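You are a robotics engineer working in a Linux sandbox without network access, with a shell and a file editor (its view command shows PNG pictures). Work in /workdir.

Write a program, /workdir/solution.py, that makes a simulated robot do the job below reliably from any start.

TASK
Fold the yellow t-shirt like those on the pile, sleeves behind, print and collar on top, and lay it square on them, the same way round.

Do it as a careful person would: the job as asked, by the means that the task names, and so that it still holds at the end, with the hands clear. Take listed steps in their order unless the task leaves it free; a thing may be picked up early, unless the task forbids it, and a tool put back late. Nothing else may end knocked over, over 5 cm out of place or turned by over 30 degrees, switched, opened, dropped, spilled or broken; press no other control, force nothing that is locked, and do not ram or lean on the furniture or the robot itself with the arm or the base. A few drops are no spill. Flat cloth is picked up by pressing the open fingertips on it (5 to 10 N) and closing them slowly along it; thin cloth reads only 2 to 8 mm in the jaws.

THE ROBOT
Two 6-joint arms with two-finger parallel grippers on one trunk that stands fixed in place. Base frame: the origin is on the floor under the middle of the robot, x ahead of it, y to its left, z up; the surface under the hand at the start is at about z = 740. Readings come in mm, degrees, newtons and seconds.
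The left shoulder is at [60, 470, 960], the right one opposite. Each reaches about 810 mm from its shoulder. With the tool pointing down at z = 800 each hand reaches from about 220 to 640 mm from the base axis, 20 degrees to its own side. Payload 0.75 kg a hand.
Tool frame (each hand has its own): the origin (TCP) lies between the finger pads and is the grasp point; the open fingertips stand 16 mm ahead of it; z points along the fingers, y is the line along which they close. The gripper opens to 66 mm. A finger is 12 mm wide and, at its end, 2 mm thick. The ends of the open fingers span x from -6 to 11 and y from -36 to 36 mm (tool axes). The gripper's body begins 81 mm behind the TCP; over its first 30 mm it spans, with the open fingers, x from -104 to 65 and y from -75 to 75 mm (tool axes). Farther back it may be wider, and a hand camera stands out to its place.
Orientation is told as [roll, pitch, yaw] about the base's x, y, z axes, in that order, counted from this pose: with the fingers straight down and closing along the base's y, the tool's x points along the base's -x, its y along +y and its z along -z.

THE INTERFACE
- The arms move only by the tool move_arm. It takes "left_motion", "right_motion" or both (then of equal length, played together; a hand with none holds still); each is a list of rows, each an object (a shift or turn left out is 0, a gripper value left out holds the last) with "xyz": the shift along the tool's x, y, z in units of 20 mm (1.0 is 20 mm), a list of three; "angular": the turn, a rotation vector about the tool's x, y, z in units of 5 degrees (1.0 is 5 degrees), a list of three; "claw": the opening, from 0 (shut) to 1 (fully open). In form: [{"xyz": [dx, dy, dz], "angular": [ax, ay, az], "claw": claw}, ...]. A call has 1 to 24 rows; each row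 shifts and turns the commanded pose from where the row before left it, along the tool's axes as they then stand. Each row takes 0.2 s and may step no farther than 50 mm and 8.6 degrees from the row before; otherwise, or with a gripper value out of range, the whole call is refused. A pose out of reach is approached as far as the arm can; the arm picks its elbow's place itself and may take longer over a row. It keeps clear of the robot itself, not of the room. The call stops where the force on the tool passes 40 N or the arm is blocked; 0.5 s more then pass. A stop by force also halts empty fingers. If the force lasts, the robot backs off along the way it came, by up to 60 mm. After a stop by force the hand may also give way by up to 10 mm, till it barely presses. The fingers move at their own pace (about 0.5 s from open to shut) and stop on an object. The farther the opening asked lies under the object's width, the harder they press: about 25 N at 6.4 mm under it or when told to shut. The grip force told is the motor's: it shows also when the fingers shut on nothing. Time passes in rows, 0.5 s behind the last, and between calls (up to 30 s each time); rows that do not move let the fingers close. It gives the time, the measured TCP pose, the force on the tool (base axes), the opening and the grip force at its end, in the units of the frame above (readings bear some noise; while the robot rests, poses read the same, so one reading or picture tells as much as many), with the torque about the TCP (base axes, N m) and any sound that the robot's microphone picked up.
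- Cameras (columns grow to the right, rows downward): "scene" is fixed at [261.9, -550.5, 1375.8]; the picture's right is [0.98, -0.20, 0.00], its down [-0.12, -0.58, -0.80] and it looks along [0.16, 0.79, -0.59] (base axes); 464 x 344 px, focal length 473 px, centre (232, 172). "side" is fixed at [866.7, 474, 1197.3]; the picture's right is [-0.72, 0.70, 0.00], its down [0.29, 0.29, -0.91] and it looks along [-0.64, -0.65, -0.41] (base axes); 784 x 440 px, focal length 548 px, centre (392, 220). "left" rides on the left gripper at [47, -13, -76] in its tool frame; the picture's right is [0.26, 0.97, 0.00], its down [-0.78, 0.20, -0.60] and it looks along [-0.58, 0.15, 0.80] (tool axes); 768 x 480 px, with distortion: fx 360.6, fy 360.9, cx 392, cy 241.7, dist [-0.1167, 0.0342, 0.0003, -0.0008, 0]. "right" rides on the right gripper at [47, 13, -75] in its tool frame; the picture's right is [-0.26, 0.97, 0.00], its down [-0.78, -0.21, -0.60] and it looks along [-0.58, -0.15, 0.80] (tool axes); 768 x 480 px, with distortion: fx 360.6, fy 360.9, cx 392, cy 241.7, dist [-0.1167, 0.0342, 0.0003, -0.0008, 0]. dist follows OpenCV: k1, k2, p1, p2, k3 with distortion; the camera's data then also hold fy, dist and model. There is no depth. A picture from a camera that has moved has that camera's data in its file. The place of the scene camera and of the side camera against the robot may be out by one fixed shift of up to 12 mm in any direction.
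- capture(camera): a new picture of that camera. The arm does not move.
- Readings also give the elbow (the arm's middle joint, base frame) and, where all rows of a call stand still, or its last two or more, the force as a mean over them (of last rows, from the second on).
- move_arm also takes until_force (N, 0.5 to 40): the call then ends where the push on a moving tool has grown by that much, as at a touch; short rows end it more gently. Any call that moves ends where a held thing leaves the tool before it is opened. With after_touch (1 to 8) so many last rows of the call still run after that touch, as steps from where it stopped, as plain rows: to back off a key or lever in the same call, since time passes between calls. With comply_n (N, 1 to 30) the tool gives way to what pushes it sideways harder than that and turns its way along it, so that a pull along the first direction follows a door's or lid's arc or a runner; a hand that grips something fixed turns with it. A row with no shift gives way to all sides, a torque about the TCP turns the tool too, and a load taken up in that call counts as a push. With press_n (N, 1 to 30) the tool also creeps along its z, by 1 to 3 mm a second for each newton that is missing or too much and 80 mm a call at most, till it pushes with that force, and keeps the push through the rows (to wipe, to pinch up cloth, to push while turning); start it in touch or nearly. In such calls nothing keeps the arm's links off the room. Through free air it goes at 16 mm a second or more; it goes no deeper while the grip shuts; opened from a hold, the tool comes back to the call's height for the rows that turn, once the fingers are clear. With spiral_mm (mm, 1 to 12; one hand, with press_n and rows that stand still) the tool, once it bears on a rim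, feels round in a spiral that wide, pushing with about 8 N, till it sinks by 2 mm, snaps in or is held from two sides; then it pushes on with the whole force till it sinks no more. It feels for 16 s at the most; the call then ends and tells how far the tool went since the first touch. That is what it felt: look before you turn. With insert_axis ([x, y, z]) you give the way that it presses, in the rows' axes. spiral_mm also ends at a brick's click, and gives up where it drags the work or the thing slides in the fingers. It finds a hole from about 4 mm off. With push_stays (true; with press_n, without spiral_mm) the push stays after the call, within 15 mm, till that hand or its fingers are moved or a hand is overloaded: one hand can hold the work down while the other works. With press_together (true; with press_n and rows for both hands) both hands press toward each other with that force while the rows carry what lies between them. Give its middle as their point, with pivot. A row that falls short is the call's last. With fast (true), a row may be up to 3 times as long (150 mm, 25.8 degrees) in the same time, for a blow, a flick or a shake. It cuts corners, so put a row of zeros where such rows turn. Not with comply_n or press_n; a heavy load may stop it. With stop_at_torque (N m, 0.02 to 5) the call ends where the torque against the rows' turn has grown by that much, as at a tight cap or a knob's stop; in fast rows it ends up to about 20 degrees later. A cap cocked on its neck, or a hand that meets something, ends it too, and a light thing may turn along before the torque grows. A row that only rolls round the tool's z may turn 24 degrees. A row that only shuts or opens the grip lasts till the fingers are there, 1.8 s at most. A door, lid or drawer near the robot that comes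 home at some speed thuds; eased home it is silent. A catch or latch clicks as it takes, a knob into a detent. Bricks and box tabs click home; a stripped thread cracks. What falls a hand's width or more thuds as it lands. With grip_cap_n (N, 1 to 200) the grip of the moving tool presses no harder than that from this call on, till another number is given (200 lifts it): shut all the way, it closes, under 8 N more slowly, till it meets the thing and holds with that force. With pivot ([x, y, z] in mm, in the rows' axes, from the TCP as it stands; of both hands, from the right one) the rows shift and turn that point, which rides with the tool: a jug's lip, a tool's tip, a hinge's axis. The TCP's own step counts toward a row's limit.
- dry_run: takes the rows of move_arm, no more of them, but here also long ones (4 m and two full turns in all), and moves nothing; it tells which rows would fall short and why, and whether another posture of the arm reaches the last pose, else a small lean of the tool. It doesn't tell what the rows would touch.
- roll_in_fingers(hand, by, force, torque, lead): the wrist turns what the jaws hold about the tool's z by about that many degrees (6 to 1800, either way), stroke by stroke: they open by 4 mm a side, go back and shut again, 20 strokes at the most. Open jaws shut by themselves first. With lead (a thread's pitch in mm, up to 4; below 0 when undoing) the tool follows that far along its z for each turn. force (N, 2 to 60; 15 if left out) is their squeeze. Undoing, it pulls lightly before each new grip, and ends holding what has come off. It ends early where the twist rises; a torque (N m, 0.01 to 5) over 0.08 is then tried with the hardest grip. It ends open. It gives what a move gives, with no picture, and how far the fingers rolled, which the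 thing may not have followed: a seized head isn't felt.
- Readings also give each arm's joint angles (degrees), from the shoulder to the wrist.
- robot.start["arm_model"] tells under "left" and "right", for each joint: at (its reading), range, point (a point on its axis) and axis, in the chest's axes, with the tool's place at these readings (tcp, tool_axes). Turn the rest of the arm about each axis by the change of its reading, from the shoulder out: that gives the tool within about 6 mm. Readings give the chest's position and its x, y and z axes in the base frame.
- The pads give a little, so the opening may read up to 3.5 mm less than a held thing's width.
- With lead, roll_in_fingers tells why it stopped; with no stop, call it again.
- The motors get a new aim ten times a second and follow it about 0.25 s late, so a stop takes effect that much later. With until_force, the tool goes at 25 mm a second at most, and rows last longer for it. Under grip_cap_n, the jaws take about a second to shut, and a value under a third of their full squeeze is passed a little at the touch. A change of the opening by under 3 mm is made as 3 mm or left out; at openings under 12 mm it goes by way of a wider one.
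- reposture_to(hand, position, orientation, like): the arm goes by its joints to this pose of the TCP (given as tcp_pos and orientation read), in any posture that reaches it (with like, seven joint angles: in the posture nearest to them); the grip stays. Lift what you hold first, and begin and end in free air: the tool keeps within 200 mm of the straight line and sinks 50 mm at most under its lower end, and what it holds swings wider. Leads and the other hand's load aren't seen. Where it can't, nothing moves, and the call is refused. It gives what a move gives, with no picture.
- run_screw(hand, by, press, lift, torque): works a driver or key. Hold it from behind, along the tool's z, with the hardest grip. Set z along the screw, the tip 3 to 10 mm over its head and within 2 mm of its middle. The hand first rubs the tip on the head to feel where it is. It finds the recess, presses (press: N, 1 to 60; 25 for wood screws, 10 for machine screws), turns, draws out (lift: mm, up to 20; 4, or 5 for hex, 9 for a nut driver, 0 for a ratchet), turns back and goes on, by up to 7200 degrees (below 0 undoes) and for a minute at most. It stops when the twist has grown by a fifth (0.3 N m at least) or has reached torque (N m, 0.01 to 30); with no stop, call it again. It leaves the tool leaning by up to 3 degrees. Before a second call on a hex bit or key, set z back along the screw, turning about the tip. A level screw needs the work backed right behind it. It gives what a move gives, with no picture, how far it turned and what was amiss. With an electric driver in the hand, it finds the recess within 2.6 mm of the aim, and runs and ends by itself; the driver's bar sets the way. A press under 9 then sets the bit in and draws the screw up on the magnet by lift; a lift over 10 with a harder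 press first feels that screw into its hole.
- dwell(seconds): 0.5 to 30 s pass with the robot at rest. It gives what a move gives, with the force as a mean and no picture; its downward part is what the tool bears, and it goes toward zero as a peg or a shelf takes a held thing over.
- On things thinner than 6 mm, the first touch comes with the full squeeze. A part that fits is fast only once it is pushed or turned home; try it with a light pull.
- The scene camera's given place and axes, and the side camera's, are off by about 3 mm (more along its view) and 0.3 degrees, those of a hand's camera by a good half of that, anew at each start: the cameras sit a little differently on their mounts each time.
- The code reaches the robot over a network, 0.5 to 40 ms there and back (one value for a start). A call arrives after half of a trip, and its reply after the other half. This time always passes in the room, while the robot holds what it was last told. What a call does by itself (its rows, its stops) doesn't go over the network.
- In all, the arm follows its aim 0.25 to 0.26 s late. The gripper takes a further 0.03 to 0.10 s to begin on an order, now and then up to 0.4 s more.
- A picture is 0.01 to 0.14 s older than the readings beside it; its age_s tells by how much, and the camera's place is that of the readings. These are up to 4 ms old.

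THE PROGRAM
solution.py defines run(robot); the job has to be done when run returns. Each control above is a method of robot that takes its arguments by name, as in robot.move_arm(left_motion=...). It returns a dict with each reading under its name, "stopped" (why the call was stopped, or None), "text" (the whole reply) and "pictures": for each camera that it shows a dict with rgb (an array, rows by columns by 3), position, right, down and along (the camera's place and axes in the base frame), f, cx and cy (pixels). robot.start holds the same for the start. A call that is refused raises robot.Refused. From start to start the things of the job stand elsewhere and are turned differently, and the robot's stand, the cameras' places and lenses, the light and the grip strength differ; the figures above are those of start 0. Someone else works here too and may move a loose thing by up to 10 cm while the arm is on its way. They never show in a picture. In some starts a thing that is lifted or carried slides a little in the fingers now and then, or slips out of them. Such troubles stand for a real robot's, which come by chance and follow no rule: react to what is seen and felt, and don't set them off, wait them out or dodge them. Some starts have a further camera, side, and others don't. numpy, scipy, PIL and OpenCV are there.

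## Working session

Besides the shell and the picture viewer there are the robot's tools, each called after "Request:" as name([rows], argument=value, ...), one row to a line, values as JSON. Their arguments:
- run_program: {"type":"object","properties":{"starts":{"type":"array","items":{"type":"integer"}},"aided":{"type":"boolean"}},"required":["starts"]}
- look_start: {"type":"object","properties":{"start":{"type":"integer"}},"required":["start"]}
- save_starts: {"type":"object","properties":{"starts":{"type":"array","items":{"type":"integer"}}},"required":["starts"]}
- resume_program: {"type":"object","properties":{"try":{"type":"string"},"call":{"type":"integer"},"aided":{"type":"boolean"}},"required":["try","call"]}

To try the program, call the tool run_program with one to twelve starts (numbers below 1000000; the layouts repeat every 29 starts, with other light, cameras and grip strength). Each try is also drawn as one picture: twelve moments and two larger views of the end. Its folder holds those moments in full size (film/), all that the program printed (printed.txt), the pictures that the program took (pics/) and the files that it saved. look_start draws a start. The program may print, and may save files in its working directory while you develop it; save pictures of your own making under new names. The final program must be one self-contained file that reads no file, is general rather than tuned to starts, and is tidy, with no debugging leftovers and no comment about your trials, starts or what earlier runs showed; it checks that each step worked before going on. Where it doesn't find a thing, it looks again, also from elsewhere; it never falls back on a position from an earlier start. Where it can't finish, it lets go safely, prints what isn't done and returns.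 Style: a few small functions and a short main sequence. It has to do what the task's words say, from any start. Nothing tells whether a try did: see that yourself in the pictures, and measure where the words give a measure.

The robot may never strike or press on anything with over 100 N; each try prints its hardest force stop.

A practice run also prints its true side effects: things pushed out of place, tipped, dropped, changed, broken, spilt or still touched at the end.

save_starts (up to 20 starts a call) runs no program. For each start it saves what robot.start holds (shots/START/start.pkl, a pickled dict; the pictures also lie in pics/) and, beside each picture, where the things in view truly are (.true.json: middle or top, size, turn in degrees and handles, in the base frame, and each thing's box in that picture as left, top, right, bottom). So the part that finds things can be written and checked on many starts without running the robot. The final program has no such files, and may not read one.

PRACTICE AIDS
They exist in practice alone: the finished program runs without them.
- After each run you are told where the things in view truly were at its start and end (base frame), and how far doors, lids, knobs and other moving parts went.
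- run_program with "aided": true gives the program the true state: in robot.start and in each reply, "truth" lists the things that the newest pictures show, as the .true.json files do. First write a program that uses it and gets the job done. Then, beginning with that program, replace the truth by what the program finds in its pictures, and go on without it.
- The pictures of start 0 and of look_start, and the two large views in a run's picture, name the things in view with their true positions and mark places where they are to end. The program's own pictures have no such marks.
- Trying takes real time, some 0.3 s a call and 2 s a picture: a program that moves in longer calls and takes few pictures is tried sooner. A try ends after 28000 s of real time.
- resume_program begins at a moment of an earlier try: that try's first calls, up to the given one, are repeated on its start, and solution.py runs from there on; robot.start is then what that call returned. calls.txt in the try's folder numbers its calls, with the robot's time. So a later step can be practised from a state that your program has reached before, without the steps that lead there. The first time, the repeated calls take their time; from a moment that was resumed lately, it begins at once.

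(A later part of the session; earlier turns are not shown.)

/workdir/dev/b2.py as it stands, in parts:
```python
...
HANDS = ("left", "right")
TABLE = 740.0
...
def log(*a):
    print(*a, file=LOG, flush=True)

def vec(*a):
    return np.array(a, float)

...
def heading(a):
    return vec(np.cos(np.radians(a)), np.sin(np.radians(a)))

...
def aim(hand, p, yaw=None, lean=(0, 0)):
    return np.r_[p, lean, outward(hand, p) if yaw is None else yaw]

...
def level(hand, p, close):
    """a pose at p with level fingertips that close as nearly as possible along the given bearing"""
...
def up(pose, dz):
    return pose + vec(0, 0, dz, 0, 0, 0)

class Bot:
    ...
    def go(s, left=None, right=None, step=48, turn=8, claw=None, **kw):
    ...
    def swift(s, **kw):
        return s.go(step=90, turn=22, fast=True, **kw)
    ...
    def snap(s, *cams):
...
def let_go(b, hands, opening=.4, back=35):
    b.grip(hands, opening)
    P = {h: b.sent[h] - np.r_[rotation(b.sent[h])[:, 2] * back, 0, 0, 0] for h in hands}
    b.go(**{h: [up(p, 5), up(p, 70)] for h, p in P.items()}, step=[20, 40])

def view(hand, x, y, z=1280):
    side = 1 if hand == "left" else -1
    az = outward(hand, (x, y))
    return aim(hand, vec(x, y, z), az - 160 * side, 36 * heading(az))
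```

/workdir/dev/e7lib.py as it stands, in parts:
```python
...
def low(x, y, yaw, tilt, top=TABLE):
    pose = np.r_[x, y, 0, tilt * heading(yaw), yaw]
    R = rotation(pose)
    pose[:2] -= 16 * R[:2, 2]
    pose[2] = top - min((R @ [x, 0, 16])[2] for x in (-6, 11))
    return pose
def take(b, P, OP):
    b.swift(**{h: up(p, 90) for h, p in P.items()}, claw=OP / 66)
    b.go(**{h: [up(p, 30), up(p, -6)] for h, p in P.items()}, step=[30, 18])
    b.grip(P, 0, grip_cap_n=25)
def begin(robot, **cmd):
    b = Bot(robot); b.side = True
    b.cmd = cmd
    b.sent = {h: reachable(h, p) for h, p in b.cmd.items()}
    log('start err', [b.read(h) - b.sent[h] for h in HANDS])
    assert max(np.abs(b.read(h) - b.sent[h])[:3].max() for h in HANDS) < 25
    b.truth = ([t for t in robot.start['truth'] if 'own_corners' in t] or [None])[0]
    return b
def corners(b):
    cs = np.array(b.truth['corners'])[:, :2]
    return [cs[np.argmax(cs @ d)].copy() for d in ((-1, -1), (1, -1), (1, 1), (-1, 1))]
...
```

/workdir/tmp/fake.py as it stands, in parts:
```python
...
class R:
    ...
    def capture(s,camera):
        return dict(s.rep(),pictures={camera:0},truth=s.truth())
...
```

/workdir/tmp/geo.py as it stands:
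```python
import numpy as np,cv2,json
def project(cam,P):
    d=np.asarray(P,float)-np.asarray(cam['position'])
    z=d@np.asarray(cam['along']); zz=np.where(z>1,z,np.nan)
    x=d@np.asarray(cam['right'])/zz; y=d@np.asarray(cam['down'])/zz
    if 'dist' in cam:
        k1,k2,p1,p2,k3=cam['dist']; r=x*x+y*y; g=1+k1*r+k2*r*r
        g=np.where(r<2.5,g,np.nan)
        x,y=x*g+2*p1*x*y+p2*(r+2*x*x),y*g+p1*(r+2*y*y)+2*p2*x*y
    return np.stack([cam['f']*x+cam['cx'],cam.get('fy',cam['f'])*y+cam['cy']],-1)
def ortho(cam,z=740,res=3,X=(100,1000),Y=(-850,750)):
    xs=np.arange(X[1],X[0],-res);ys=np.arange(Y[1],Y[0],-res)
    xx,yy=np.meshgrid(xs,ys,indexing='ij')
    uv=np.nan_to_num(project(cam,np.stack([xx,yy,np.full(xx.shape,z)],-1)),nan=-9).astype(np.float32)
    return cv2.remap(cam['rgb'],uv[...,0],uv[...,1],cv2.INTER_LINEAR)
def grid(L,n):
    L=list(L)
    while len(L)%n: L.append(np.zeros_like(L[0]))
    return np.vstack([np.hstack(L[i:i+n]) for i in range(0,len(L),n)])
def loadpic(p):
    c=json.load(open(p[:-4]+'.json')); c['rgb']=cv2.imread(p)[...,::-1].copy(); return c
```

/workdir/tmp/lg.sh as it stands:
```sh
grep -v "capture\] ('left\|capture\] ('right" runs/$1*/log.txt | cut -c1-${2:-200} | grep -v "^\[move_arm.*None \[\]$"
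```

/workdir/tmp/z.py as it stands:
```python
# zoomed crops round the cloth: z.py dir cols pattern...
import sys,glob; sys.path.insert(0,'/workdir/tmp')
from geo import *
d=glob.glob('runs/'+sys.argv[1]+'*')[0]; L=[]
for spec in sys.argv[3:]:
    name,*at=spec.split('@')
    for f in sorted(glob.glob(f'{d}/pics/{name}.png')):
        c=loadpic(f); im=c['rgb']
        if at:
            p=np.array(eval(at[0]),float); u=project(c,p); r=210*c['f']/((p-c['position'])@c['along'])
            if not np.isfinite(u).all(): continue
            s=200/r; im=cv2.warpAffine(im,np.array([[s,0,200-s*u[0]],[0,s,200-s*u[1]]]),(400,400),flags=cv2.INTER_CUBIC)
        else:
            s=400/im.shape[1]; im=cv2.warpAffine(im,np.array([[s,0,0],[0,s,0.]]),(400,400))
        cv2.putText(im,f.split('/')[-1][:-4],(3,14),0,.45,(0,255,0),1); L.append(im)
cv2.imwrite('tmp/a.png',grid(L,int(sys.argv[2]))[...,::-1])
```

```bash
cd /workdir; sh tmp/lg.sh 019 260; ls runs/019*/pics/*.png | xargs -n1 basename | tr '\n' ' '; python3 tmp/z.py 019 4 '1[23]*_side@440,-200,780' '13*_right@440,-270,780'
```

```text
start err [array([-2.3,  1.8, -1.5, -0.8,  0.7,  0.3]), array([-3.2, -5.6,  1.1, -0.4,  0.9, -0.4])]
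{'right': array([424.,  26., 756.,  12.,   0.,   0.])}
    right 9 cmd [424.  26. 846.  12.   1.   0.] err [-9. -1.  6. -0.  0.  1.] F [-7.3, -12.0, 0.7] w 44.0 0.0
    right 6 cmd [424.  26. 750.  12.   0.   0.] err [-5.  5. 11.  0.  1.  1.] F [5.8, 9.2, 5.8] w 43.8 0.0
    right 1 cmd [424.  26. 750.  12.   0.   0.] err [-5.  5. 11.  0.  1.  1.] F [1.9, 3.6, 3.9] w 4.5 24.5
    right 10 cmd [ 444. -205.  890.    0.    0.    0.] err [-5.  4. -1. -1. -0.  0.] F [7.9, 6.4, -0.9] w 4.2 24.7
[capture] ('scene', 'side') {'centre': [424.0, -157.0, 798.0], 'corners': [[295.0, -90.0, 770.0], [365.0, -252.0, 873.0], [537.0, -225.0, 835.0], [507.0, -63.0, 760.0]], 'top_z': 898.0, 'own_corners': [[477.0, -74.0, 775.0], [358.0, -80.0, 748.0], [463.0, -126
    right 3 cmd [ 444. -295.  870.    0.    0.    0.] err [-4.  5. -0. -1.  0.  0.] F [7.0, 4.4, -3.2] w 4.2 24.0
[capture] ('scene', 'side') {'centre': [426.0, -216.0, 802.0], 'corners': [[305.0, -131.0, 770.0], [362.0, -331.0, 841.0], [540.0, -293.0, 813.0], [485.0, -90.0, 764.0]], 'top_z': 878.0, 'own_corners': [[467.0, -102.0, 757.0], [366.0, -135.0, 758.0], [467.0, -
    right 3 cmd [ 434. -380.  815.    0.    0.    0.] err [-2.  8.  6. -0.  1.  0.] F [4.0, 2.2, -0.5] w 4.2 24.0
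[capture] ('scene', 'side') {'centre': [420.0, -282.0, 794.0], 'corners': [[303.0, -186.0, 785.0], [345.0, -401.0, 806.0], [538.0, -359.0, 794.0], [480.0, -150.0, 805.0]], 'top_z': 829.0, 'own_corners': [[465.0, -156.0, 801.0], [364.0, -185.0, 792.0], [462.0, 
    right 1 cmd [ 434. -380.  815.    0.    0.    0.] err [-2.  8.  6. -0.  1.  1.] F [-2.2, -0.7, -0.4] w 33.2 0.0
    right 5 cmd [ 434. -380.  920.    0.    0.    0.] err [-7.  4. -5. -1.  1.  1.] F [-0.2, 1.2, -4.0] w 33.2 0.1
    right 9 cmd [ 430. -290. 1200.   32.   16.  186.] err [-0. -4. -5. -1.  0. -1.] F [-0.6, -1.2, -3.7] w 66.0 0.0
[capture] ('scene', 'side') {'centre': [419.0, -282.0, 792.0], 'corners': [[302.0, -186.0, 780.0], [343.0, -401.0, 778.0], [538.0, -360.0, 794.0], [484.0, -151.0, 812.0]], 'top_z': 818.0, 'own_corners': [[466.0, -155.0, 800.0], [364.0, -185.0, 792.0], [462.0, 
121_left.png 128_scene.png 129_side.png 131_scene.png 132_side.png 134_scene.png 135_side.png 139_scene.png 140_side.png 141_right.png 
```

View /workdir/tmp/a.png

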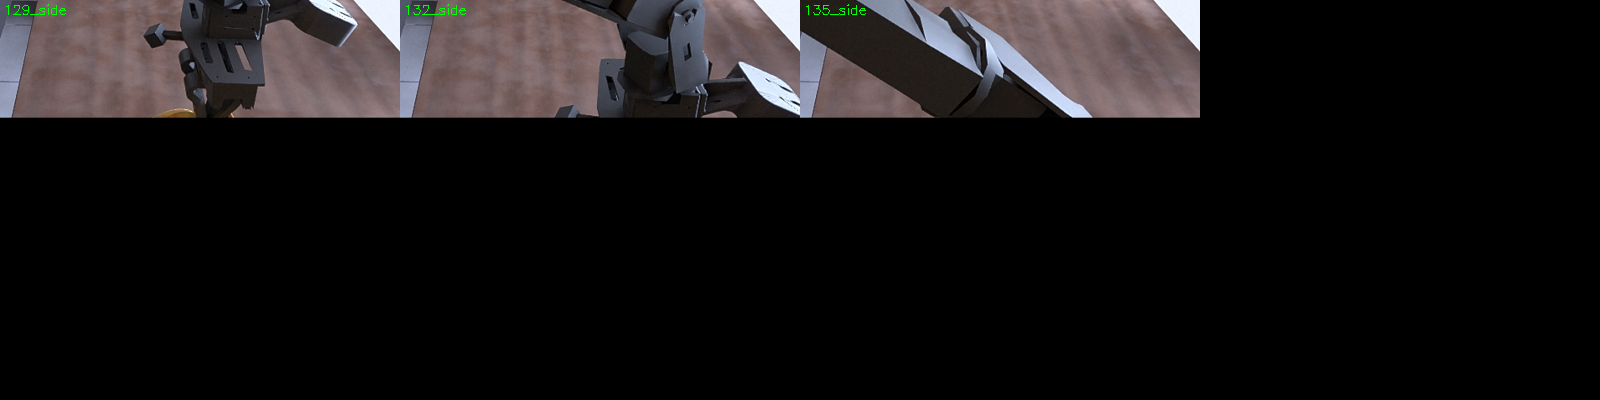

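```bash
cd /workdir; python3 tmp/z.py 019 3 '1[23]*_scene@440,-200,780' '141_right@440,-270,780'
```

```text
(no output)
```

View /workdir/tmp/a.png

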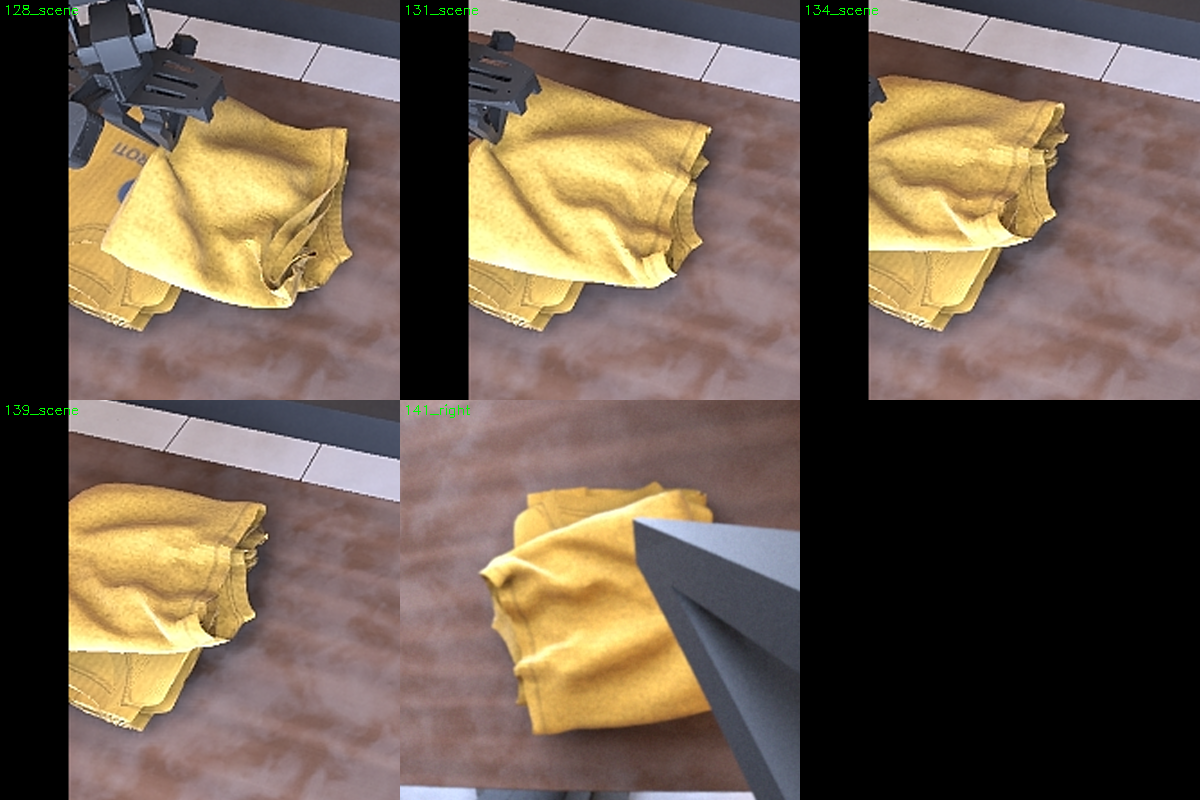

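```bash
cd /workdir; cat > dev/e8.py <<'E'

def run(robot):
    b = begin(robot, left=view('left', 450, 170), right=view('right', 430, -330, 1240))
    see = lambda: b.snap('scene')
    c = vec(424, 124)
    p = low(*c, 0, 0)
    b.swift(left=up(p, 100), claw=1)
    b.go(left=[up(p, 35), up(p, -2)], step=[30, 18])
    see()
    b.go(left=up(p, -2) + (0, 0, 0, 0, 0, -45), turn=5)
    see()
    b.go(left=up(p, 100) + (0, 0, 0, 0, 0, -45))
    b.swift(left=view('left', 430, 140, 1200))
    see(); b.snap('left')
    def at(a, z):
        d = heading(a)
        return dict(left=low(*(c + 85 * d), a + 180 - 360, 25, TABLE + z), right=low(*(c - 85 * d), a, 25, TABLE + z))
    b.swift(**at(90, 100), claw=1)
    b.go(**{h: [at(90, 35)[h], at(90, -2)[h]] for h in HANDS}, step=[30, 18])
    see()
    b.go(**{h: [at(a, -2)[h] for a in (75, 60, 45)] for h in HANDS}, step=20, turn=5)
    see()
    b.go(**at(45, 110))
    b.swift(left=view('left', 430, 140, 1200), right=view('right', 430, -330, 1240))
    see(); b.snap('left')
E
cat dev/b2.py dev/e7lib.py dev/e8.py > solution.py
```

```text
(no output)
```

Request:
resume_program(try="018_start24", call=100, aided=true)

```text
start 24: the program ran to its end; ended at 131 s after 18 calls; force stops 0; side effects: none; picture: runs/020_start24/film.png
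truly, at the start (base frame, mm): yellow t-shirt middle [466.0, 291.0, 777.0], its own corners (two of the hem, then the upper outer ends) [[439.0, 329.0, 741.0], [477.0, 296.0, 742.0], [448.0, 187.0, 741.0], [444.0, 255.0, 741.0]], the middle of its top edge [460.0, 258.0, 801.0], 16% lying open; folded yellow t-shirt middle [432.0, -327.0, 771.0], turned -75.0 degrees; folded yellow t-shirt middle [442.0, -314.0, 750.0], turned -77.0 degrees
truly, at the end (base frame, mm): yellow t-shirt middle [413.0, 110.0, 752.0], its own corners (two of the hem, then the upper outer ends) [[501.0, 45.0, 776.0], [498.0, 168.0, 779.0], [458.0, 58.0, 752.0], [418.0, 146.0, 758.0]], the middle of its top edge [530.0, 135.0, 743.0], 28% lying open
```

```bash
cd /workdir; sh tmp/lg.sh 020 200; python3 tmp/z.py 020 4 '1[2345]*_scene@424,124,760' '1[345]*_left@424,124,760'
```

```text
start err [array([-2.2,  1.6, -1.6, -0.8,  0.7,  0.3]), array([-3.2, -5.8,  1.2, -0.4,  0.9, -0.4])]
    left 10 cmd [424. 124. 856.   0.   0.   0.] err [-7.  6. -3. -1.  1. -1.] F [-6.2, 7.0, -0.5] w 65.5 0.0
    left 6 cmd [424. 124. 754.   0.   0.   0.] err [-2.  0. 10.  0.  0. -0.] F [-2.1, 2.7, 11.9] w 65.5 0.6
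[capture] ('scene',) {'centre': [426.0, 118.0, 752.0], 'corners': [[317.0, 225.0, 744.0], [317.0, 17.0, 745.0], [530.0, 19.0, 768.0], [506.0, 235.0, 741.0]], 'top_z': 789.0, 'own_corners': [[499.0, 19
    left 10 cmd [424. 124. 754.   0.   0. -45.] err [-1. -2. 10.  0. -0.  1.] F [-4.8, 2.0, 11.4] w 65.5 0.0
[capture] ('scene',) {'centre': [424.0, 113.0, 752.0], 'corners': [[275.0, 104.0, 746.0], [439.0, -28.0, 770.0], [561.0, 151.0, 741.0], [409.0, 264.0, 744.0]], 'top_z': 789.0, 'own_corners': [[528.0, 
    left 3 cmd [424. 124. 856.   0.   0. -45.] err [-10.   7. -15.  -2.   2.  -0.] F [-0.2, -0.3, -3.6] w 65.5 0.0
    left 8 cmd [ 430.  140. 1200.   27.  -24. -202.] err [ -3.  -6. -15.  -2.   2.   0.] F [-0.6, 1.1, -2.4] w 65.5 0.0
[capture] ('scene',) {'centre': [423.0, 113.0, 752.0], 'corners': [[274.0, 106.0, 746.0], [438.0, -30.0, 766.0], [561.0, 150.0, 741.0], [411.0, 265.0, 744.0]], 'top_z': 789.0, 'own_corners': [[528.0, 
    left 6 cmd [424. 216. 859.   0. -25. -90.] err [-4.  2.  5. -0.  0. -1.] F [0.6, 0.3, 2.5] w 65.5 0.0
    right 6 cmd [424.  32. 859.   0.  25.  90.] err [-7. -1.  5. -0. -0.  1.] F [-8.2, -9.6, -0.2] w 66.0 0.1
    left 6 cmd [424. 216. 757.   0. -25. -90.] err [-2.  1.  9. -0.  0. -0.] F [-1.9, 2.7, 10.2] w 65.5 0.5
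    right 6 cmd [424.  32. 757.   0.  25.  90.] err [-4.  3. 12. -0.  1.  1.] F [-3.3, -3.8, 5.2] w 66.0 0.2
[capture] ('scene',) {'centre': [423.0, 114.0, 751.0], 'corners': [[274.0, 106.0, 747.0], [440.0, -24.0, 763.0], [561.0, 149.0, 741.0], [409.0, 265.0, 742.0]], 'top_z': 789.0, 'own_corners': [[528.0, 
    left 12 cmd [ 489.  189.  757.  -18.  -18. -135.] err [-5. -1.  9. -1. -0.  1.] F [-8.9, 3.5, 12.9] w 66.0 1.6
    right 12 cmd [359.  59. 757.  18.  18.  45.] err [-0. -2. 10.  0.  0.  0.] F [-3.2, -9.2, 3.3] w 66.0 0.1
[capture] ('scene',) {'centre': [414.0, 111.0, 751.0], 'corners': [[299.0, 205.0, 747.0], [333.0, -2.0, 763.0], [540.0, 44.0, 742.0], [504.0, 234.0, 742.0]], 'top_z': 789.0, 'own_corners': [[499.0, 46
    left 3 cmd [ 489.  189.  869.  -18.  -18. -135.] err [ -8.   2. -15.  -2.   1.   0.] F [0.0, 0.4, -3.9] w 65.5 0.0
    right 3 cmd [359.  59. 869.  18.  18.  45.] err [ -4.  -7. -10.  -0.  -1.   0.] F [0.0, 0.4, -2.6] w 66.0 0.0
    left 7 cmd [ 430.  140. 1200.   27.  -24. -202.] err [ -0.  -3. -16.  -2.   1.   0.] F [0.2, 0.1, -4.0] w 65.5 0.1
    right 7 cmd [ 430. -330. 1240.   34.   13.  181.] err [ 0. -4. -4. -1.  1. -0.] F [-0.9, 0.3, -4.2] w 66.0 0.1
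[capture] ('scene',) {'centre': [413.0, 110.0, 752.0], 'corners': [[299.0, 205.0, 746.0], [326.0, -5.0, 766.0], [539.0, 43.0, 741.0], [505.0, 233.0, 743.0]], 'top_z': 788.0, 'own_corners': [[501.0, 45
```

View /workdir/tmp/a.png

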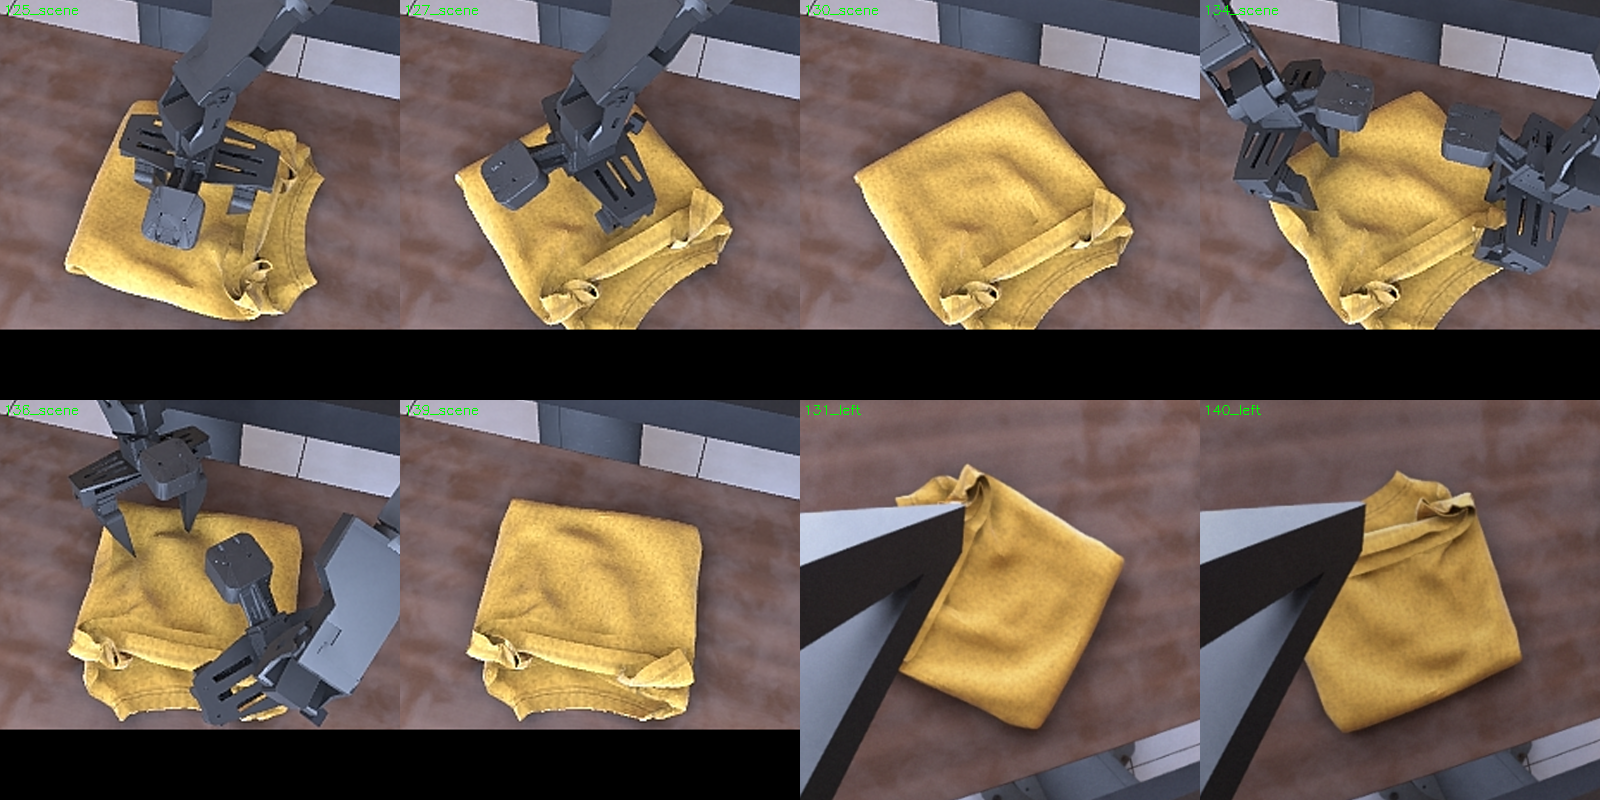

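```bash
cd /workdir; tail -3 runs/019*/calls.txt; cat > dev/e8.py <<'E'

def piles(b):
    for c in ('right', 'scene', 'left'):
        r = b.r.capture(camera=c)
        log('piles', c, [(t['centre'], t['yaw'] + 90) for t in r['truth'] if 'size' in t], [(t['corners'], t['top_z']) for t in r['truth'] if 'corners' in t])

def run(robot):
    b = begin(robot, left=view('left', 450, 170), right=view('right', 430, -290, 1200))
    see = lambda: b.snap('scene')
    c = vec(419, -282)
    p = low(*c, 90, 0, 781)
    b.swift(right=up(p, 100), claw=1)
    b.go(right=[up(p, 35), up(p, -2)], step=[30, 18])
    b.go(right=up(p, -2) + (27, 5, 0, 0, 0, 0), step=10)
    see()
    b.go(right=up(p, -2) + (27, 5, 0, 0, 0, -55), turn=6)
    see()
    b.go(right=up(p, -2) + (27, 5, 0, 0, 0, -114), turn=6)
    see()
    b.go(right=up(p, 100) + (27, 5, 0, 0, 0, -114))
    b.swift(right=view('right', 446, -277, 1150))
    piles(b)
E
cat dev/b2.py dev/e7lib.py dev/e8.py > solution.py
```

```text
116 127.2 s capture
117 127.2 s capture
118 127.2 s capture
```

Request:
resume_program(try="019_start24", call=118, aided=true)

```text
start 24: the program ran to its end; ended at 140 s after 13 calls; force stops 0; side effects: none; picture: runs/021_start24/film.png
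truly, at the start (base frame, mm): yellow t-shirt middle [466.0, 291.0, 777.0], its own corners (two of the hem, then the upper outer ends) [[439.0, 329.0, 741.0], [477.0, 296.0, 742.0], [448.0, 187.0, 741.0], [444.0, 255.0, 741.0]], the middle of its top edge [460.0, 258.0, 801.0], 16% lying open; folded yellow t-shirt middle [432.0, -327.0, 771.0], turned -75.0 degrees; folded yellow t-shirt middle [442.0, -314.0, 750.0], turned -77.0 degrees
truly, at the end (base frame, mm): yellow t-shirt middle [434.0, -266.0, 793.0], its own corners (two of the hem, then the upper outer ends) [[557.0, -243.0, 805.0], [480.0, -168.0, 766.0], [495.0, -281.0, 791.0], [427.0, -234.0, 796.0]], the middle of its top edge [502.0, -173.0, 777.0], 26% lying open; folded yellow t-shirt middle [446.0, -277.0, 771.0], turned -97.0 degrees; folded yellow t-shirt middle [449.0, -283.0, 750.0], turned -94.0 degrees
```

```bash
cd /workdir; sh tmp/lg.sh 021 300; python3 tmp/z.py 021 3 '1[456]*_scene@446,-240,780' '1[56]*_right@446,-277,780' '1[56]*_left@446,-277,780'
```

```text
start err [array([-2.2,  1.3, -1.4, -0.8,  0.6,  0.2]), array([-0.5, -4.5, -4. , -1.1,  0.5, -0.5])]
    right 5 cmd [ 419. -282.  897.    0.    0.   90.] err [-0. -2.  9.  0.  1.  1.] F [0.4, -1.6, 2.0] w 66.0 0.0
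    right 6 cmd [ 419. -282.  795.    0.    0.   90.] err [ 2.  2. 12.  1.  1.  1.] F [1.5, 0.2, 6.6] w 66.0 0.0
    right 3 cmd [ 446. -277.  795.    0.    0.   90.] err [-9.  5. 10. -0.  1.  1.] F [-11.1, -4.4, 9.4] w 66.0 0.2
[capture] ('scene',) {'centre': [431.0, -277.0, 791.0], 'corners': [[306.0, -187.0, 790.0], [352.0, -399.0, 791.0], [548.0, -355.0, 793.0], [493.0, -144.0, 809.0]], 'top_z': 816.0, 'own_corners': [[475.0, -148.0, 794.0], [370.0, -183.0, 789.0], [474.0, -226.0, 792.0], [401.0, -279.0, 786.0]], 'lies_
    right 10 cmd [ 446. -277.  795.    0.    0.   35.] err [-3.  5. 11.  0.  1.  2.] F [-6.3, -3.7, 7.9] w 65.8 0.0
[capture] ('scene',) {'centre': [434.0, -272.0, 793.0], 'corners': [[325.0, -355.0, 801.0], [520.0, -382.0, 801.0], [512.0, -160.0, 784.0], [330.0, -162.0, 779.0]], 'top_z': 825.0, 'own_corners': [[511.0, -173.0, 805.0], [401.0, -165.0, 775.0], [490.0, -245.0, 791.0], [411.0, -250.0, 786.0]], 'lies_
    right 10 cmd [ 446. -277.  795.    0.    0.  -24.] err [-1.  5. 11.  1.  1.  1.] F [-2.3, -2.2, 6.6] w 66.0 0.0
[capture] ('scene',) {'centre': [435.0, -265.0, 794.0], 'corners': [[304.0, -252.0, 797.0], [427.0, -398.0, 816.0], [569.0, -232.0, 791.0], [426.0, -125.0, 750.0]], 'top_z': 831.0, 'own_corners': [[554.0, -243.0, 810.0], [480.0, -168.0, 768.0], [495.0, -281.0, 791.0], [435.0, -235.0, 789.0]], 'lies_
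    right 3 cmd [ 446. -277.  897.    0.    0.  -24.] err [-7.  2. -4. -1.  0.  1.] F [-0.3, -0.2, -3.5] w 66.0 0.1
    right 10 cmd [ 446. -277. 1150.   32.   16.  187.] err [-6. -0. -5. -2.  1.  0.] F [-0.6, 0.7, -3.3] w 66.0 0.0
piles right [([446.0, -277.0, 771.0], -7.0), ([449.0, -283.0, 750.0], -4.0)] [([[298.0, -257.0, 793.0], [426.0, -407.0, 796.0], [570.0, -232.0, 789.0], [428.0, -126.0, 757.0]], 824.0)]
piles scene [([446.0, -277.0, 771.0], -7.0), ([449.0, -283.0, 750.0], -4.0)] [([[298.0, -257.0, 793.0], [426.0, -407.0, 796.0], [570.0, -232.0, 789.0], [428.0, -126.0, 757.0]], 824.0)]
piles left [([446.0, -277.0, 771.0], -7.0), ([449.0, -283.0, 750.0], -4.0)] [([[298.0, -257.0, 793.0], [426.0, -407.0, 796.0], [570.0, -232.0, 789.0], [428.0, -126.0, 757.0]], 824.0)]
```

View /workdir/tmp/a.png

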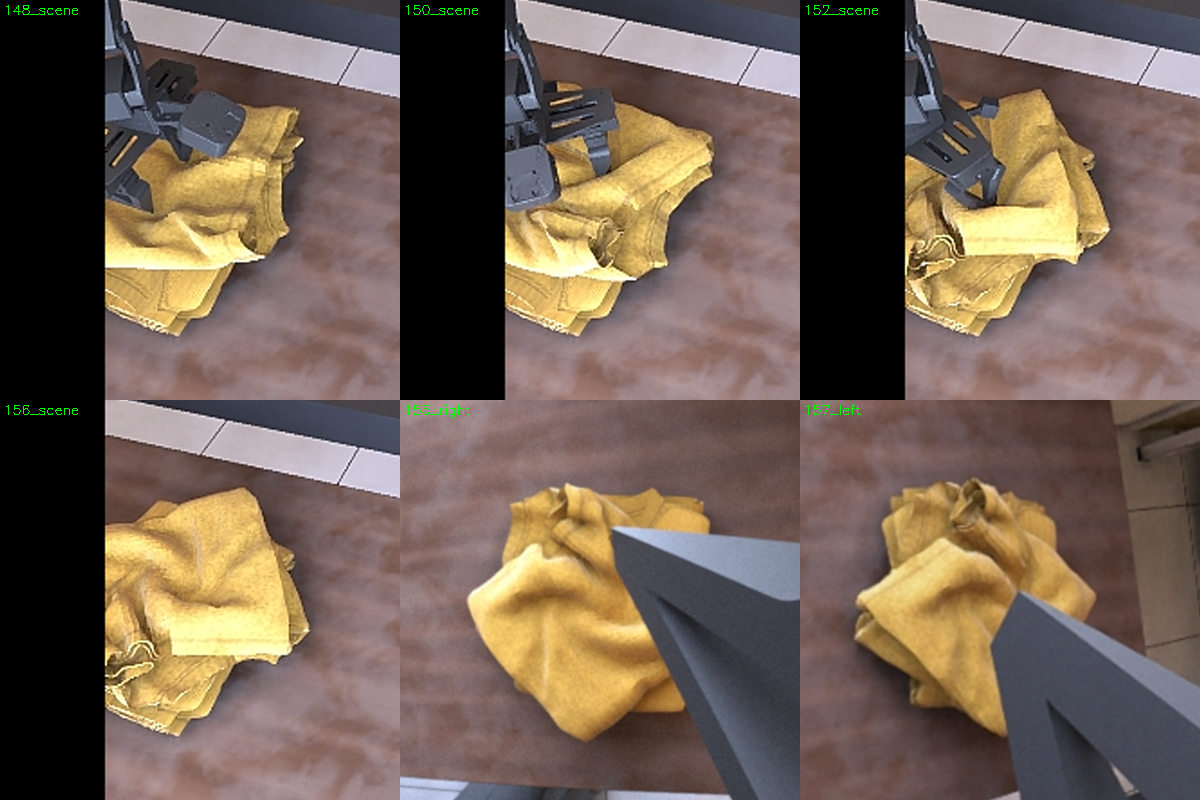

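```bash
cd /workdir; cat > dev/e8.py <<'E'

def piles(b):
    for c in ('right', 'scene'):
        r = b.r.capture(camera=c)
        log('piles', c, [(t['centre'], t['yaw'] + 90) for t in r['truth'] if 'size' in t], [(t['corners'], t['top_z']) for t in r['truth'] if 'corners' in t])

def run(robot):
    b = begin(robot, left=view('left', 450, 170), right=view('right', 430, -330, 1240))
    see = lambda: b.snap('scene')
    pc, pa = vec(446, -277), -7
    c = vec(424, 124)
    p = low(*c, 50, 0)
    b.swift(left=up(p, 100), claw=1)
    b.go(left=[up(p, 35), up(p, -2)], step=[30, 18])
    b.go(left=up(p, -2) + (0, 0, 0, 0, 0, -102), turn=6)
    goal = pc + 275 * heading(pa + 90)
    q = low(*goal, -52, 16)
    b.go(left=up(q, -2), step=20)
    b.go(left=up(q, 100))
    b.swift(left=view('left', 430, 60, 1200))
    see(); b.snap('left')
    cs = corners(b)
    m = (cs[0] + cs[1]) / 2
    log('m', m, cs)
    n = heading(pa + 90)
    P = dict(right=level('right', np.r_[m + 8 * n, TABLE + 16], pa + 90))
    yaw = P['right'][5]
    take(b, P, 50)
    R = lambda s, z: aim('right', np.r_[pc + s * n, TABLE + z], yaw)
    b.go(right=[R(150, 90), R(120, 140), R(60, 150)], step=35)
    see()
    b.go(right=[R(-20, 130)], step=35)
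    see()
    b.go(right=[R(-100, 75)], step=35)
    see()
    let_go(b, ['right'], .5)
    b.swift(right=view('right', 446, -277, 1150), claw=1)
    piles(b)
E
cat dev/b2.py dev/e7lib.py dev/e8.py > solution.py
```

```text
(no output)
```

Request:
resume_program(try="018_start24", call=100, aided=true)

```text
start 24: the program ran to its end; ended at 140 s after 22 calls; force stops 0; side effects: none; picture: runs/022_start24/film.png
truly, at the start (base frame, mm): yellow t-shirt middle [466.0, 291.0, 777.0], its own corners (two of the hem, then the upper outer ends) [[439.0, 329.0, 741.0], [477.0, 296.0, 742.0], [448.0, 187.0, 741.0], [444.0, 255.0, 741.0]], the middle of its top edge [460.0, 258.0, 801.0], 16% lying open; folded yellow t-shirt middle [432.0, -327.0, 771.0], turned -75.0 degrees; folded yellow t-shirt middle [442.0, -314.0, 750.0], turned -77.0 degrees
truly, at the end (base frame, mm): yellow t-shirt middle [429.0, -287.0, 794.0], its own corners (two of the hem, then the upper outer ends) [[534.0, -364.0, 786.0], [539.0, -253.0, 795.0], [464.0, -343.0, 792.0], [431.0, -258.0, 800.0]], the middle of its top edge [547.0, -278.0, 791.0], 27% lying open; folded yellow t-shirt middle [446.0, -279.0, 771.0], turned -96.0 degrees; folded yellow t-shirt middle [449.0, -284.0, 750.0], turned -94.0 degrees
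```

```bash
cd /workdir; sh tmp/lg.sh 022 300; python3 tmp/z.py 022 4 '1[23456]*_scene@456,-170,780' '1[3456]*_right@446,-277,780' '1[3456]*_left@476,0,760'
```

```text
start err [array([-2.2,  1.6, -1.6, -0.8,  0.7,  0.3]), array([-3.2, -5.8,  1.2, -0.4,  0.9, -0.4])]
    left 12 cmd [424. 124. 856.   0.   0.  50.] err [-6.  4. -3. -0.  1. -1.] F [-6.3, 7.0, -0.2] w 65.5 0.0
    left 6 cmd [424. 124. 754.   0.   0.  50.] err [-1. -0. 10.  0.  0. -1.] F [-2.4, 3.3, 12.1] w 65.8 0.8
    left 18 cmd [424. 124. 754.   0.   0. -52.] err [-2. -4. 10.  1. -0.  0.] F [-0.4, -2.7, 10.0] w 65.5 0.0
    left 7 cmd [477.  -1. 756.  10. -13. -52.] err [3. 7. 8. 0. 0. 0.] F [-6.6, 9.2, 9.5] w 65.5 0.0
    left 3 cmd [477.  -1. 858.  10. -13. -52.] err [ -6.   7. -23.  -2.   2.  -0.] F [0.4, 1.6, -2.5] w 65.5 0.0
    left 8 cmd [ 430.   60. 1200.   24.  -27. -208.] err [  1.  -2. -14.  -1.   2.   1.] F [-2.1, 2.2, -4.6] w 65.5 0.0
[capture] ('scene',) {'centre': [478.0, -3.0, 752.0], 'corners': [[368.0, -96.0, 767.0], [586.0, -96.0, 741.0], [596.0, 94.0, 744.0], [390.0, 116.0, 746.0]], 'top_z': 789.0, 'own_corners': [[545.0, -85.0, 774.0], [580.0, 28.0, 777.0], [510.0, -63.0, 752.0], [488.0, 26.0, 758.0]], 'lies_open': 0.28, 
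m [477. -96.] [array([368., -96.]), array([586., -96.]), array([596.,  94.]), array([390., 116.])]
    right 9 cmd [478. -88. 846.   0.   0.  -7.] err [-5. -1.  9. -0.  0.  1.] F [-8.4, -7.9, 0.1] w 49.0 0.2
    right 6 cmd [478. -88. 750.   0.   0.  -7.] err [-0.  4. 16.  0.  1.  1.] F [-0.9, -1.1, 5.2] w 49.0 0.1
    right 1 cmd [478. -88. 750.   0.   0.  -7.] err [-1.  6. 14.  1.  1.  1.] F [5.9, 5.5, 8.0] w 8.8 18.8
    right 7 cmd [ 453. -217.  890.    0.    0.   -7.] err [-4.  5. -3. -1. -0.  1.] F [8.0, 6.0, -1.8] w 7.8 23.0
[capture] ('scene',) {'centre': [443.0, -168.0, 802.0], 'corners': [[341.0, -80.0, 746.0], [361.0, -251.0, 869.0], [550.0, -237.0, 853.0], [548.0, -80.0, 743.0]], 'top_z': 896.0, 'own_corners': [[549.0, -227.0, 841.0], [548.0, -149.0, 769.0], [480.0, -201.0, 836.0], [441.0, -151.0, 776.0]], 'lies_op
    right 3 cmd [ 444. -297.  870.    0.    0.   -7.] err [-3.  6. -1. -1.  0.  1.] F [6.2, 4.7, -1.7] w 7.8 23.1
[capture] ('scene',) {'centre': [437.0, -222.0, 805.0], 'corners': [[348.0, -318.0, 841.0], [540.0, -314.0, 827.0], [546.0, -131.0, 741.0], [342.0, -120.0, 761.0]], 'top_z': 878.0, 'own_corners': [[538.0, -301.0, 818.0], [544.0, -185.0, 797.0], [472.0, -271.0, 825.0], [438.0, -192.0, 803.0]], 'lies_
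    right 3 cmd [ 434. -376.  815.    0.    0.   -7.] err [-3.  6.  6.  0.  1.  1.] F [2.8, 1.5, 0.0] w 7.8 23.2
[capture] ('scene',) {'centre': [430.0, -287.0, 795.0], 'corners': [[331.0, -384.0, 798.0], [533.0, -383.0, 802.0], [543.0, -177.0, 789.0], [338.0, -172.0, 805.0]], 'top_z': 830.0, 'own_corners': [[533.0, -366.0, 787.0], [538.0, -254.0, 796.0], [464.0, -343.0, 792.0], [431.0, -259.0, 800.0]], 'lies_
    right 1 cmd [ 434. -376.  815.    0.    0.   -7.] err [-3.  6.  5.  0.  1.  1.] F [3.2, 1.9, 0.2] w 32.8 0.0
    right 5 cmd [ 434. -376.  920.    0.    0.   -7.] err [-7.  5. -6. -1.  1.  1.] F [0.1, 0.3, -1.8] w 32.8 0.1
    right 9 cmd [ 446. -277. 1150.   32.   16.  187.] err [-5. -2. -5. -2.  0. -1.] F [-0.3, 0.2, -2.2] w 65.8 0.2
piles right [([446.0, -279.0, 771.0], -6.0), ([449.0, -284.0, 750.0], -4.0)] [([[328.0, -385.0, 793.0], [535.0, -384.0, 799.0], [543.0, -176.0, 788.0], [336.0, -171.0, 802.0]], 829.0)]
piles scene [([446.0, -279.0, 771.0], -6.0), ([449.0, -284.0, 750.0], -4.0)] [([[328.0, -385.0, 793.0], [535.0, -384.0, 799.0], [543.0, -176.0, 788.0], [336.0, -171.0, 802.0]], 829.0)]
```

View /workdir/tmp/a.png

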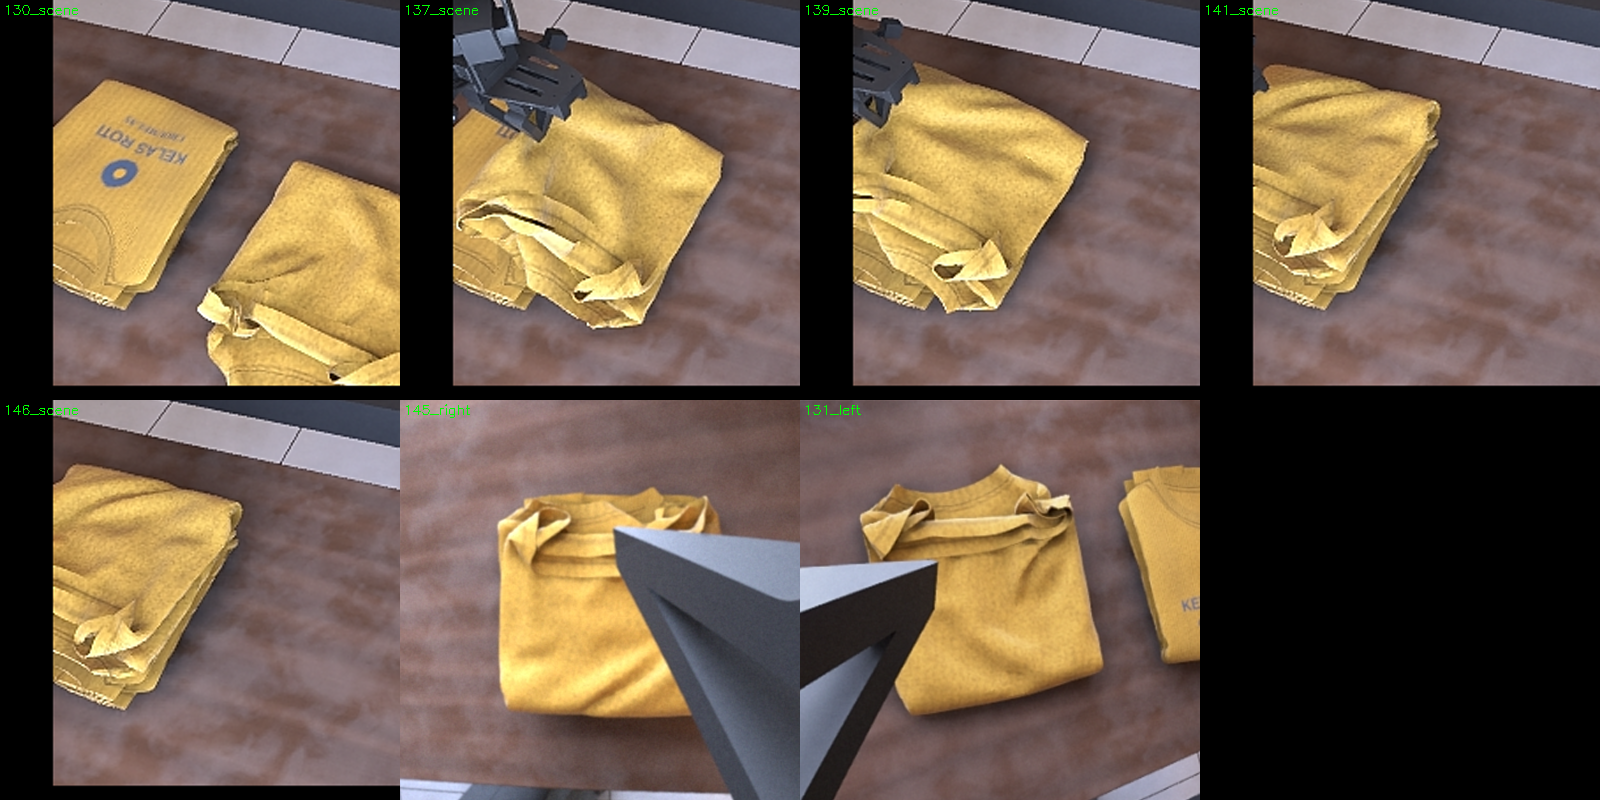

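```bash
cd /workdir; cat > dev/e8.py <<'E'

def run(robot):
    b = begin(robot, left=view('left', 450, 300), right=view('right', 430, -130, 1240))
    see = lambda: b.snap('scene')
    cs = np.array(corners(b)); log(cs, b.truth)
    c = cs.mean(0) + (0, 15)
    p = low(*c, -90, 0)
    b.swift(left=up(p, 100), right=view('right', 430, -330, 1240), claw=1)
    b.go(left=[up(p, 35), up(p, -2)], step=[30, 18])
    b.go(left=up(p, -2) + (30, -40, 0, 0, 0, 50), turn=5)
    see()
    b.go(left=up(p, -2) + (45, -90, 0, 0, 0, 100), turn=5)
    see()
    b.go(left=up(p, 100) + (45, -90, 0, 0, 0, 100))
    b.swift(left=view('left', 460, 130, 1240))
    see(); b.snap('left')
    log(corners(b), b.truth)
E
cat dev/b2.py dev/e7lib.py dev/e8.py > solution.py
```

```text
(no output)
```

Request:
resume_program(try="009_start24", call=76, aided=true)

```text
start 24: the program ran to its end; ended at 98 s after 10 calls; force stops 0; side effects: none; picture: runs/023_start24/film.png
truly, at the start (base frame, mm): yellow t-shirt middle [466.0, 291.0, 777.0], its own corners (two of the hem, then the upper outer ends) [[439.0, 329.0, 741.0], [477.0, 296.0, 742.0], [448.0, 187.0, 741.0], [444.0, 255.0, 741.0]], the middle of its top edge [460.0, 258.0, 801.0], 16% lying open; folded yellow t-shirt middle [432.0, -327.0, 771.0], turned -75.0 degrees; folded yellow t-shirt middle [442.0, -314.0, 750.0], turned -77.0 degrees
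truly, at the end (base frame, mm): yellow t-shirt middle [428.0, 88.0, 752.0], its own corners (two of the hem, then the upper outer ends) [[544.0, -71.0, 754.0], [434.0, -70.0, 747.0], [383.0, 202.0, 754.0], [371.0, 110.0, 760.0]], the middle of its top edge [281.0, 182.0, 742.0], 40% lying open
```

```bash
cd /workdir; sh tmp/lg.sh 023 400; tail -1 runs/023*/calls.txt; python3 tmp/z.py 023 4 '1*_scene' '1*_left'
```

```text
start err [array([-4. , -1.2, -3.3, -0.8,  0.5,  0. ]), array([-5.5,  0.5,  5.7, -0.3,  0.5,  0. ])]
[[318. -58.]
 [528. -65.]
 [512. 399.]
 [323. 398.]] {'name': 'yellow t-shirt', 'centre': [426.0, 192.0, 748.0], 'corners': [[323.0, 398.0, 745.0], [318.0, -58.0, 746.0], [528.0, -65.0, 746.0], [512.0, 399.0, 741.0]], 'top_z': 771.0, 'own_corners': [[487.0, -57.0, 754.0], [378.0, -47.0, 747.0], [483.0, 318.0, 755.0], [395.0, 291.0, 760.0]], 'lies_open': 0.53, 'neck': [422.0, 404.0, 742.0]}
    left 5 cmd [420. 184. 856.   0.   0. -90.] err [-4.  3. -4. -1.  1. -1.] F [-5.7, 5.3, -0.5] w 65.5 0.0
    right 5 cmd [ 430. -330. 1240.   34.   13.  181.] err [-3. -2.  4. -0.  1.  0.] F [5.1, 2.0, 7.2] w 65.8 0.0
    left 6 cmd [420. 184. 754.   0.   0. -90.] err [-1.  0.  6.  0.  0. -0.] F [-1.1, 0.3, 8.6] w 65.8 0.9
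    left 11 cmd [450. 144. 754.   0.   0. -40.] err [-2.  5.  5. -0.  0. -0.] F [-6.3, 6.5, 9.4] w 65.5 0.1
[capture] ('scene',) {'centre': [422.0, 154.0, 750.0], 'corners': [[266.0, 280.0, 747.0], [319.0, -48.0, 746.0], [529.0, -72.0, 745.0], [440.0, 366.0, 749.0]], 'top_z': 787.0, 'own_corners': [[489.0, -62.0, 754.0], [380.0, -44.0, 747.0], [445.0, 285.0, 755.0], [379.0, 219.0, 760.0]], 'lies_open': 0.45, 'neck': [351.0, 332.0, 742.0]}
    left 11 cmd [465.  94. 754.   0.   0.  10.] err [-0.  5.  5.  0.  1. -0.] F [-7.2, 8.7, 9.0] w 65.2 0.0
[capture] ('scene',) {'centre': [428.0, 87.0, 752.0], 'corners': [[245.0, 135.0, 758.0], [415.0, -78.0, 742.0], [584.0, -74.0, 743.0], [331.0, 263.0, 749.0]], 'top_z': 800.0, 'own_corners': [[544.0, -72.0, 754.0], [435.0, -70.0, 747.0], [384.0, 202.0, 755.0], [371.0, 109.0, 760.0]], 'lies_open': 0.39, 'neck': [281.0, 182.0, 742.0]}
    left 3 cmd [465.  94. 856.   0.   0.  10.] err [ -5.   7. -20.  -1.   2.  -0.] F [0.3, 0.2, -3.0] w 65.5 0.2
    left 10 cmd [ 460.  130. 1240.   29.  -25. -200.] err [ -0.  -8. -16.  -2.   2.   1.] F [0.0, -0.5, -2.6] w 65.5 0.0
[capture] ('scene',) {'centre': [428.0, 88.0, 752.0], 'corners': [[245.0, 134.0, 758.0], [382.0, -74.0, 742.0], [584.0, -74.0, 743.0], [331.0, 263.0, 748.0]], 'top_z': 798.0, 'own_corners': [[544.0, -71.0, 754.0], [434.0, -70.0, 747.0], [383.0, 202.0, 754.0], [371.0, 110.0, 760.0]], 'lies_open': 0.4, 'neck': [281.0, 182.0, 742.0]}
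[array([382., -74.]), array([584., -74.]), array([331., 263.]), array([331., 263.])] {'name': 'yellow t-shirt', 'centre': [428.0, 88.0, 752.0], 'corners': [[245.0, 134.0, 758.0], [382.0, -74.0, 742.0], [584.0, -74.0, 743.0], [331.0, 263.0, 748.0]], 'top_z': 798.0, 'own_corners': [[544.0, -71.0, 754.0], [434.0, -70.0, 747.0], [383.0, 202.0, 754.0], [371.0, 110.0, 760.0]], 'lies_open': 0.4, 'neck': 
86 98.5 s capture
```

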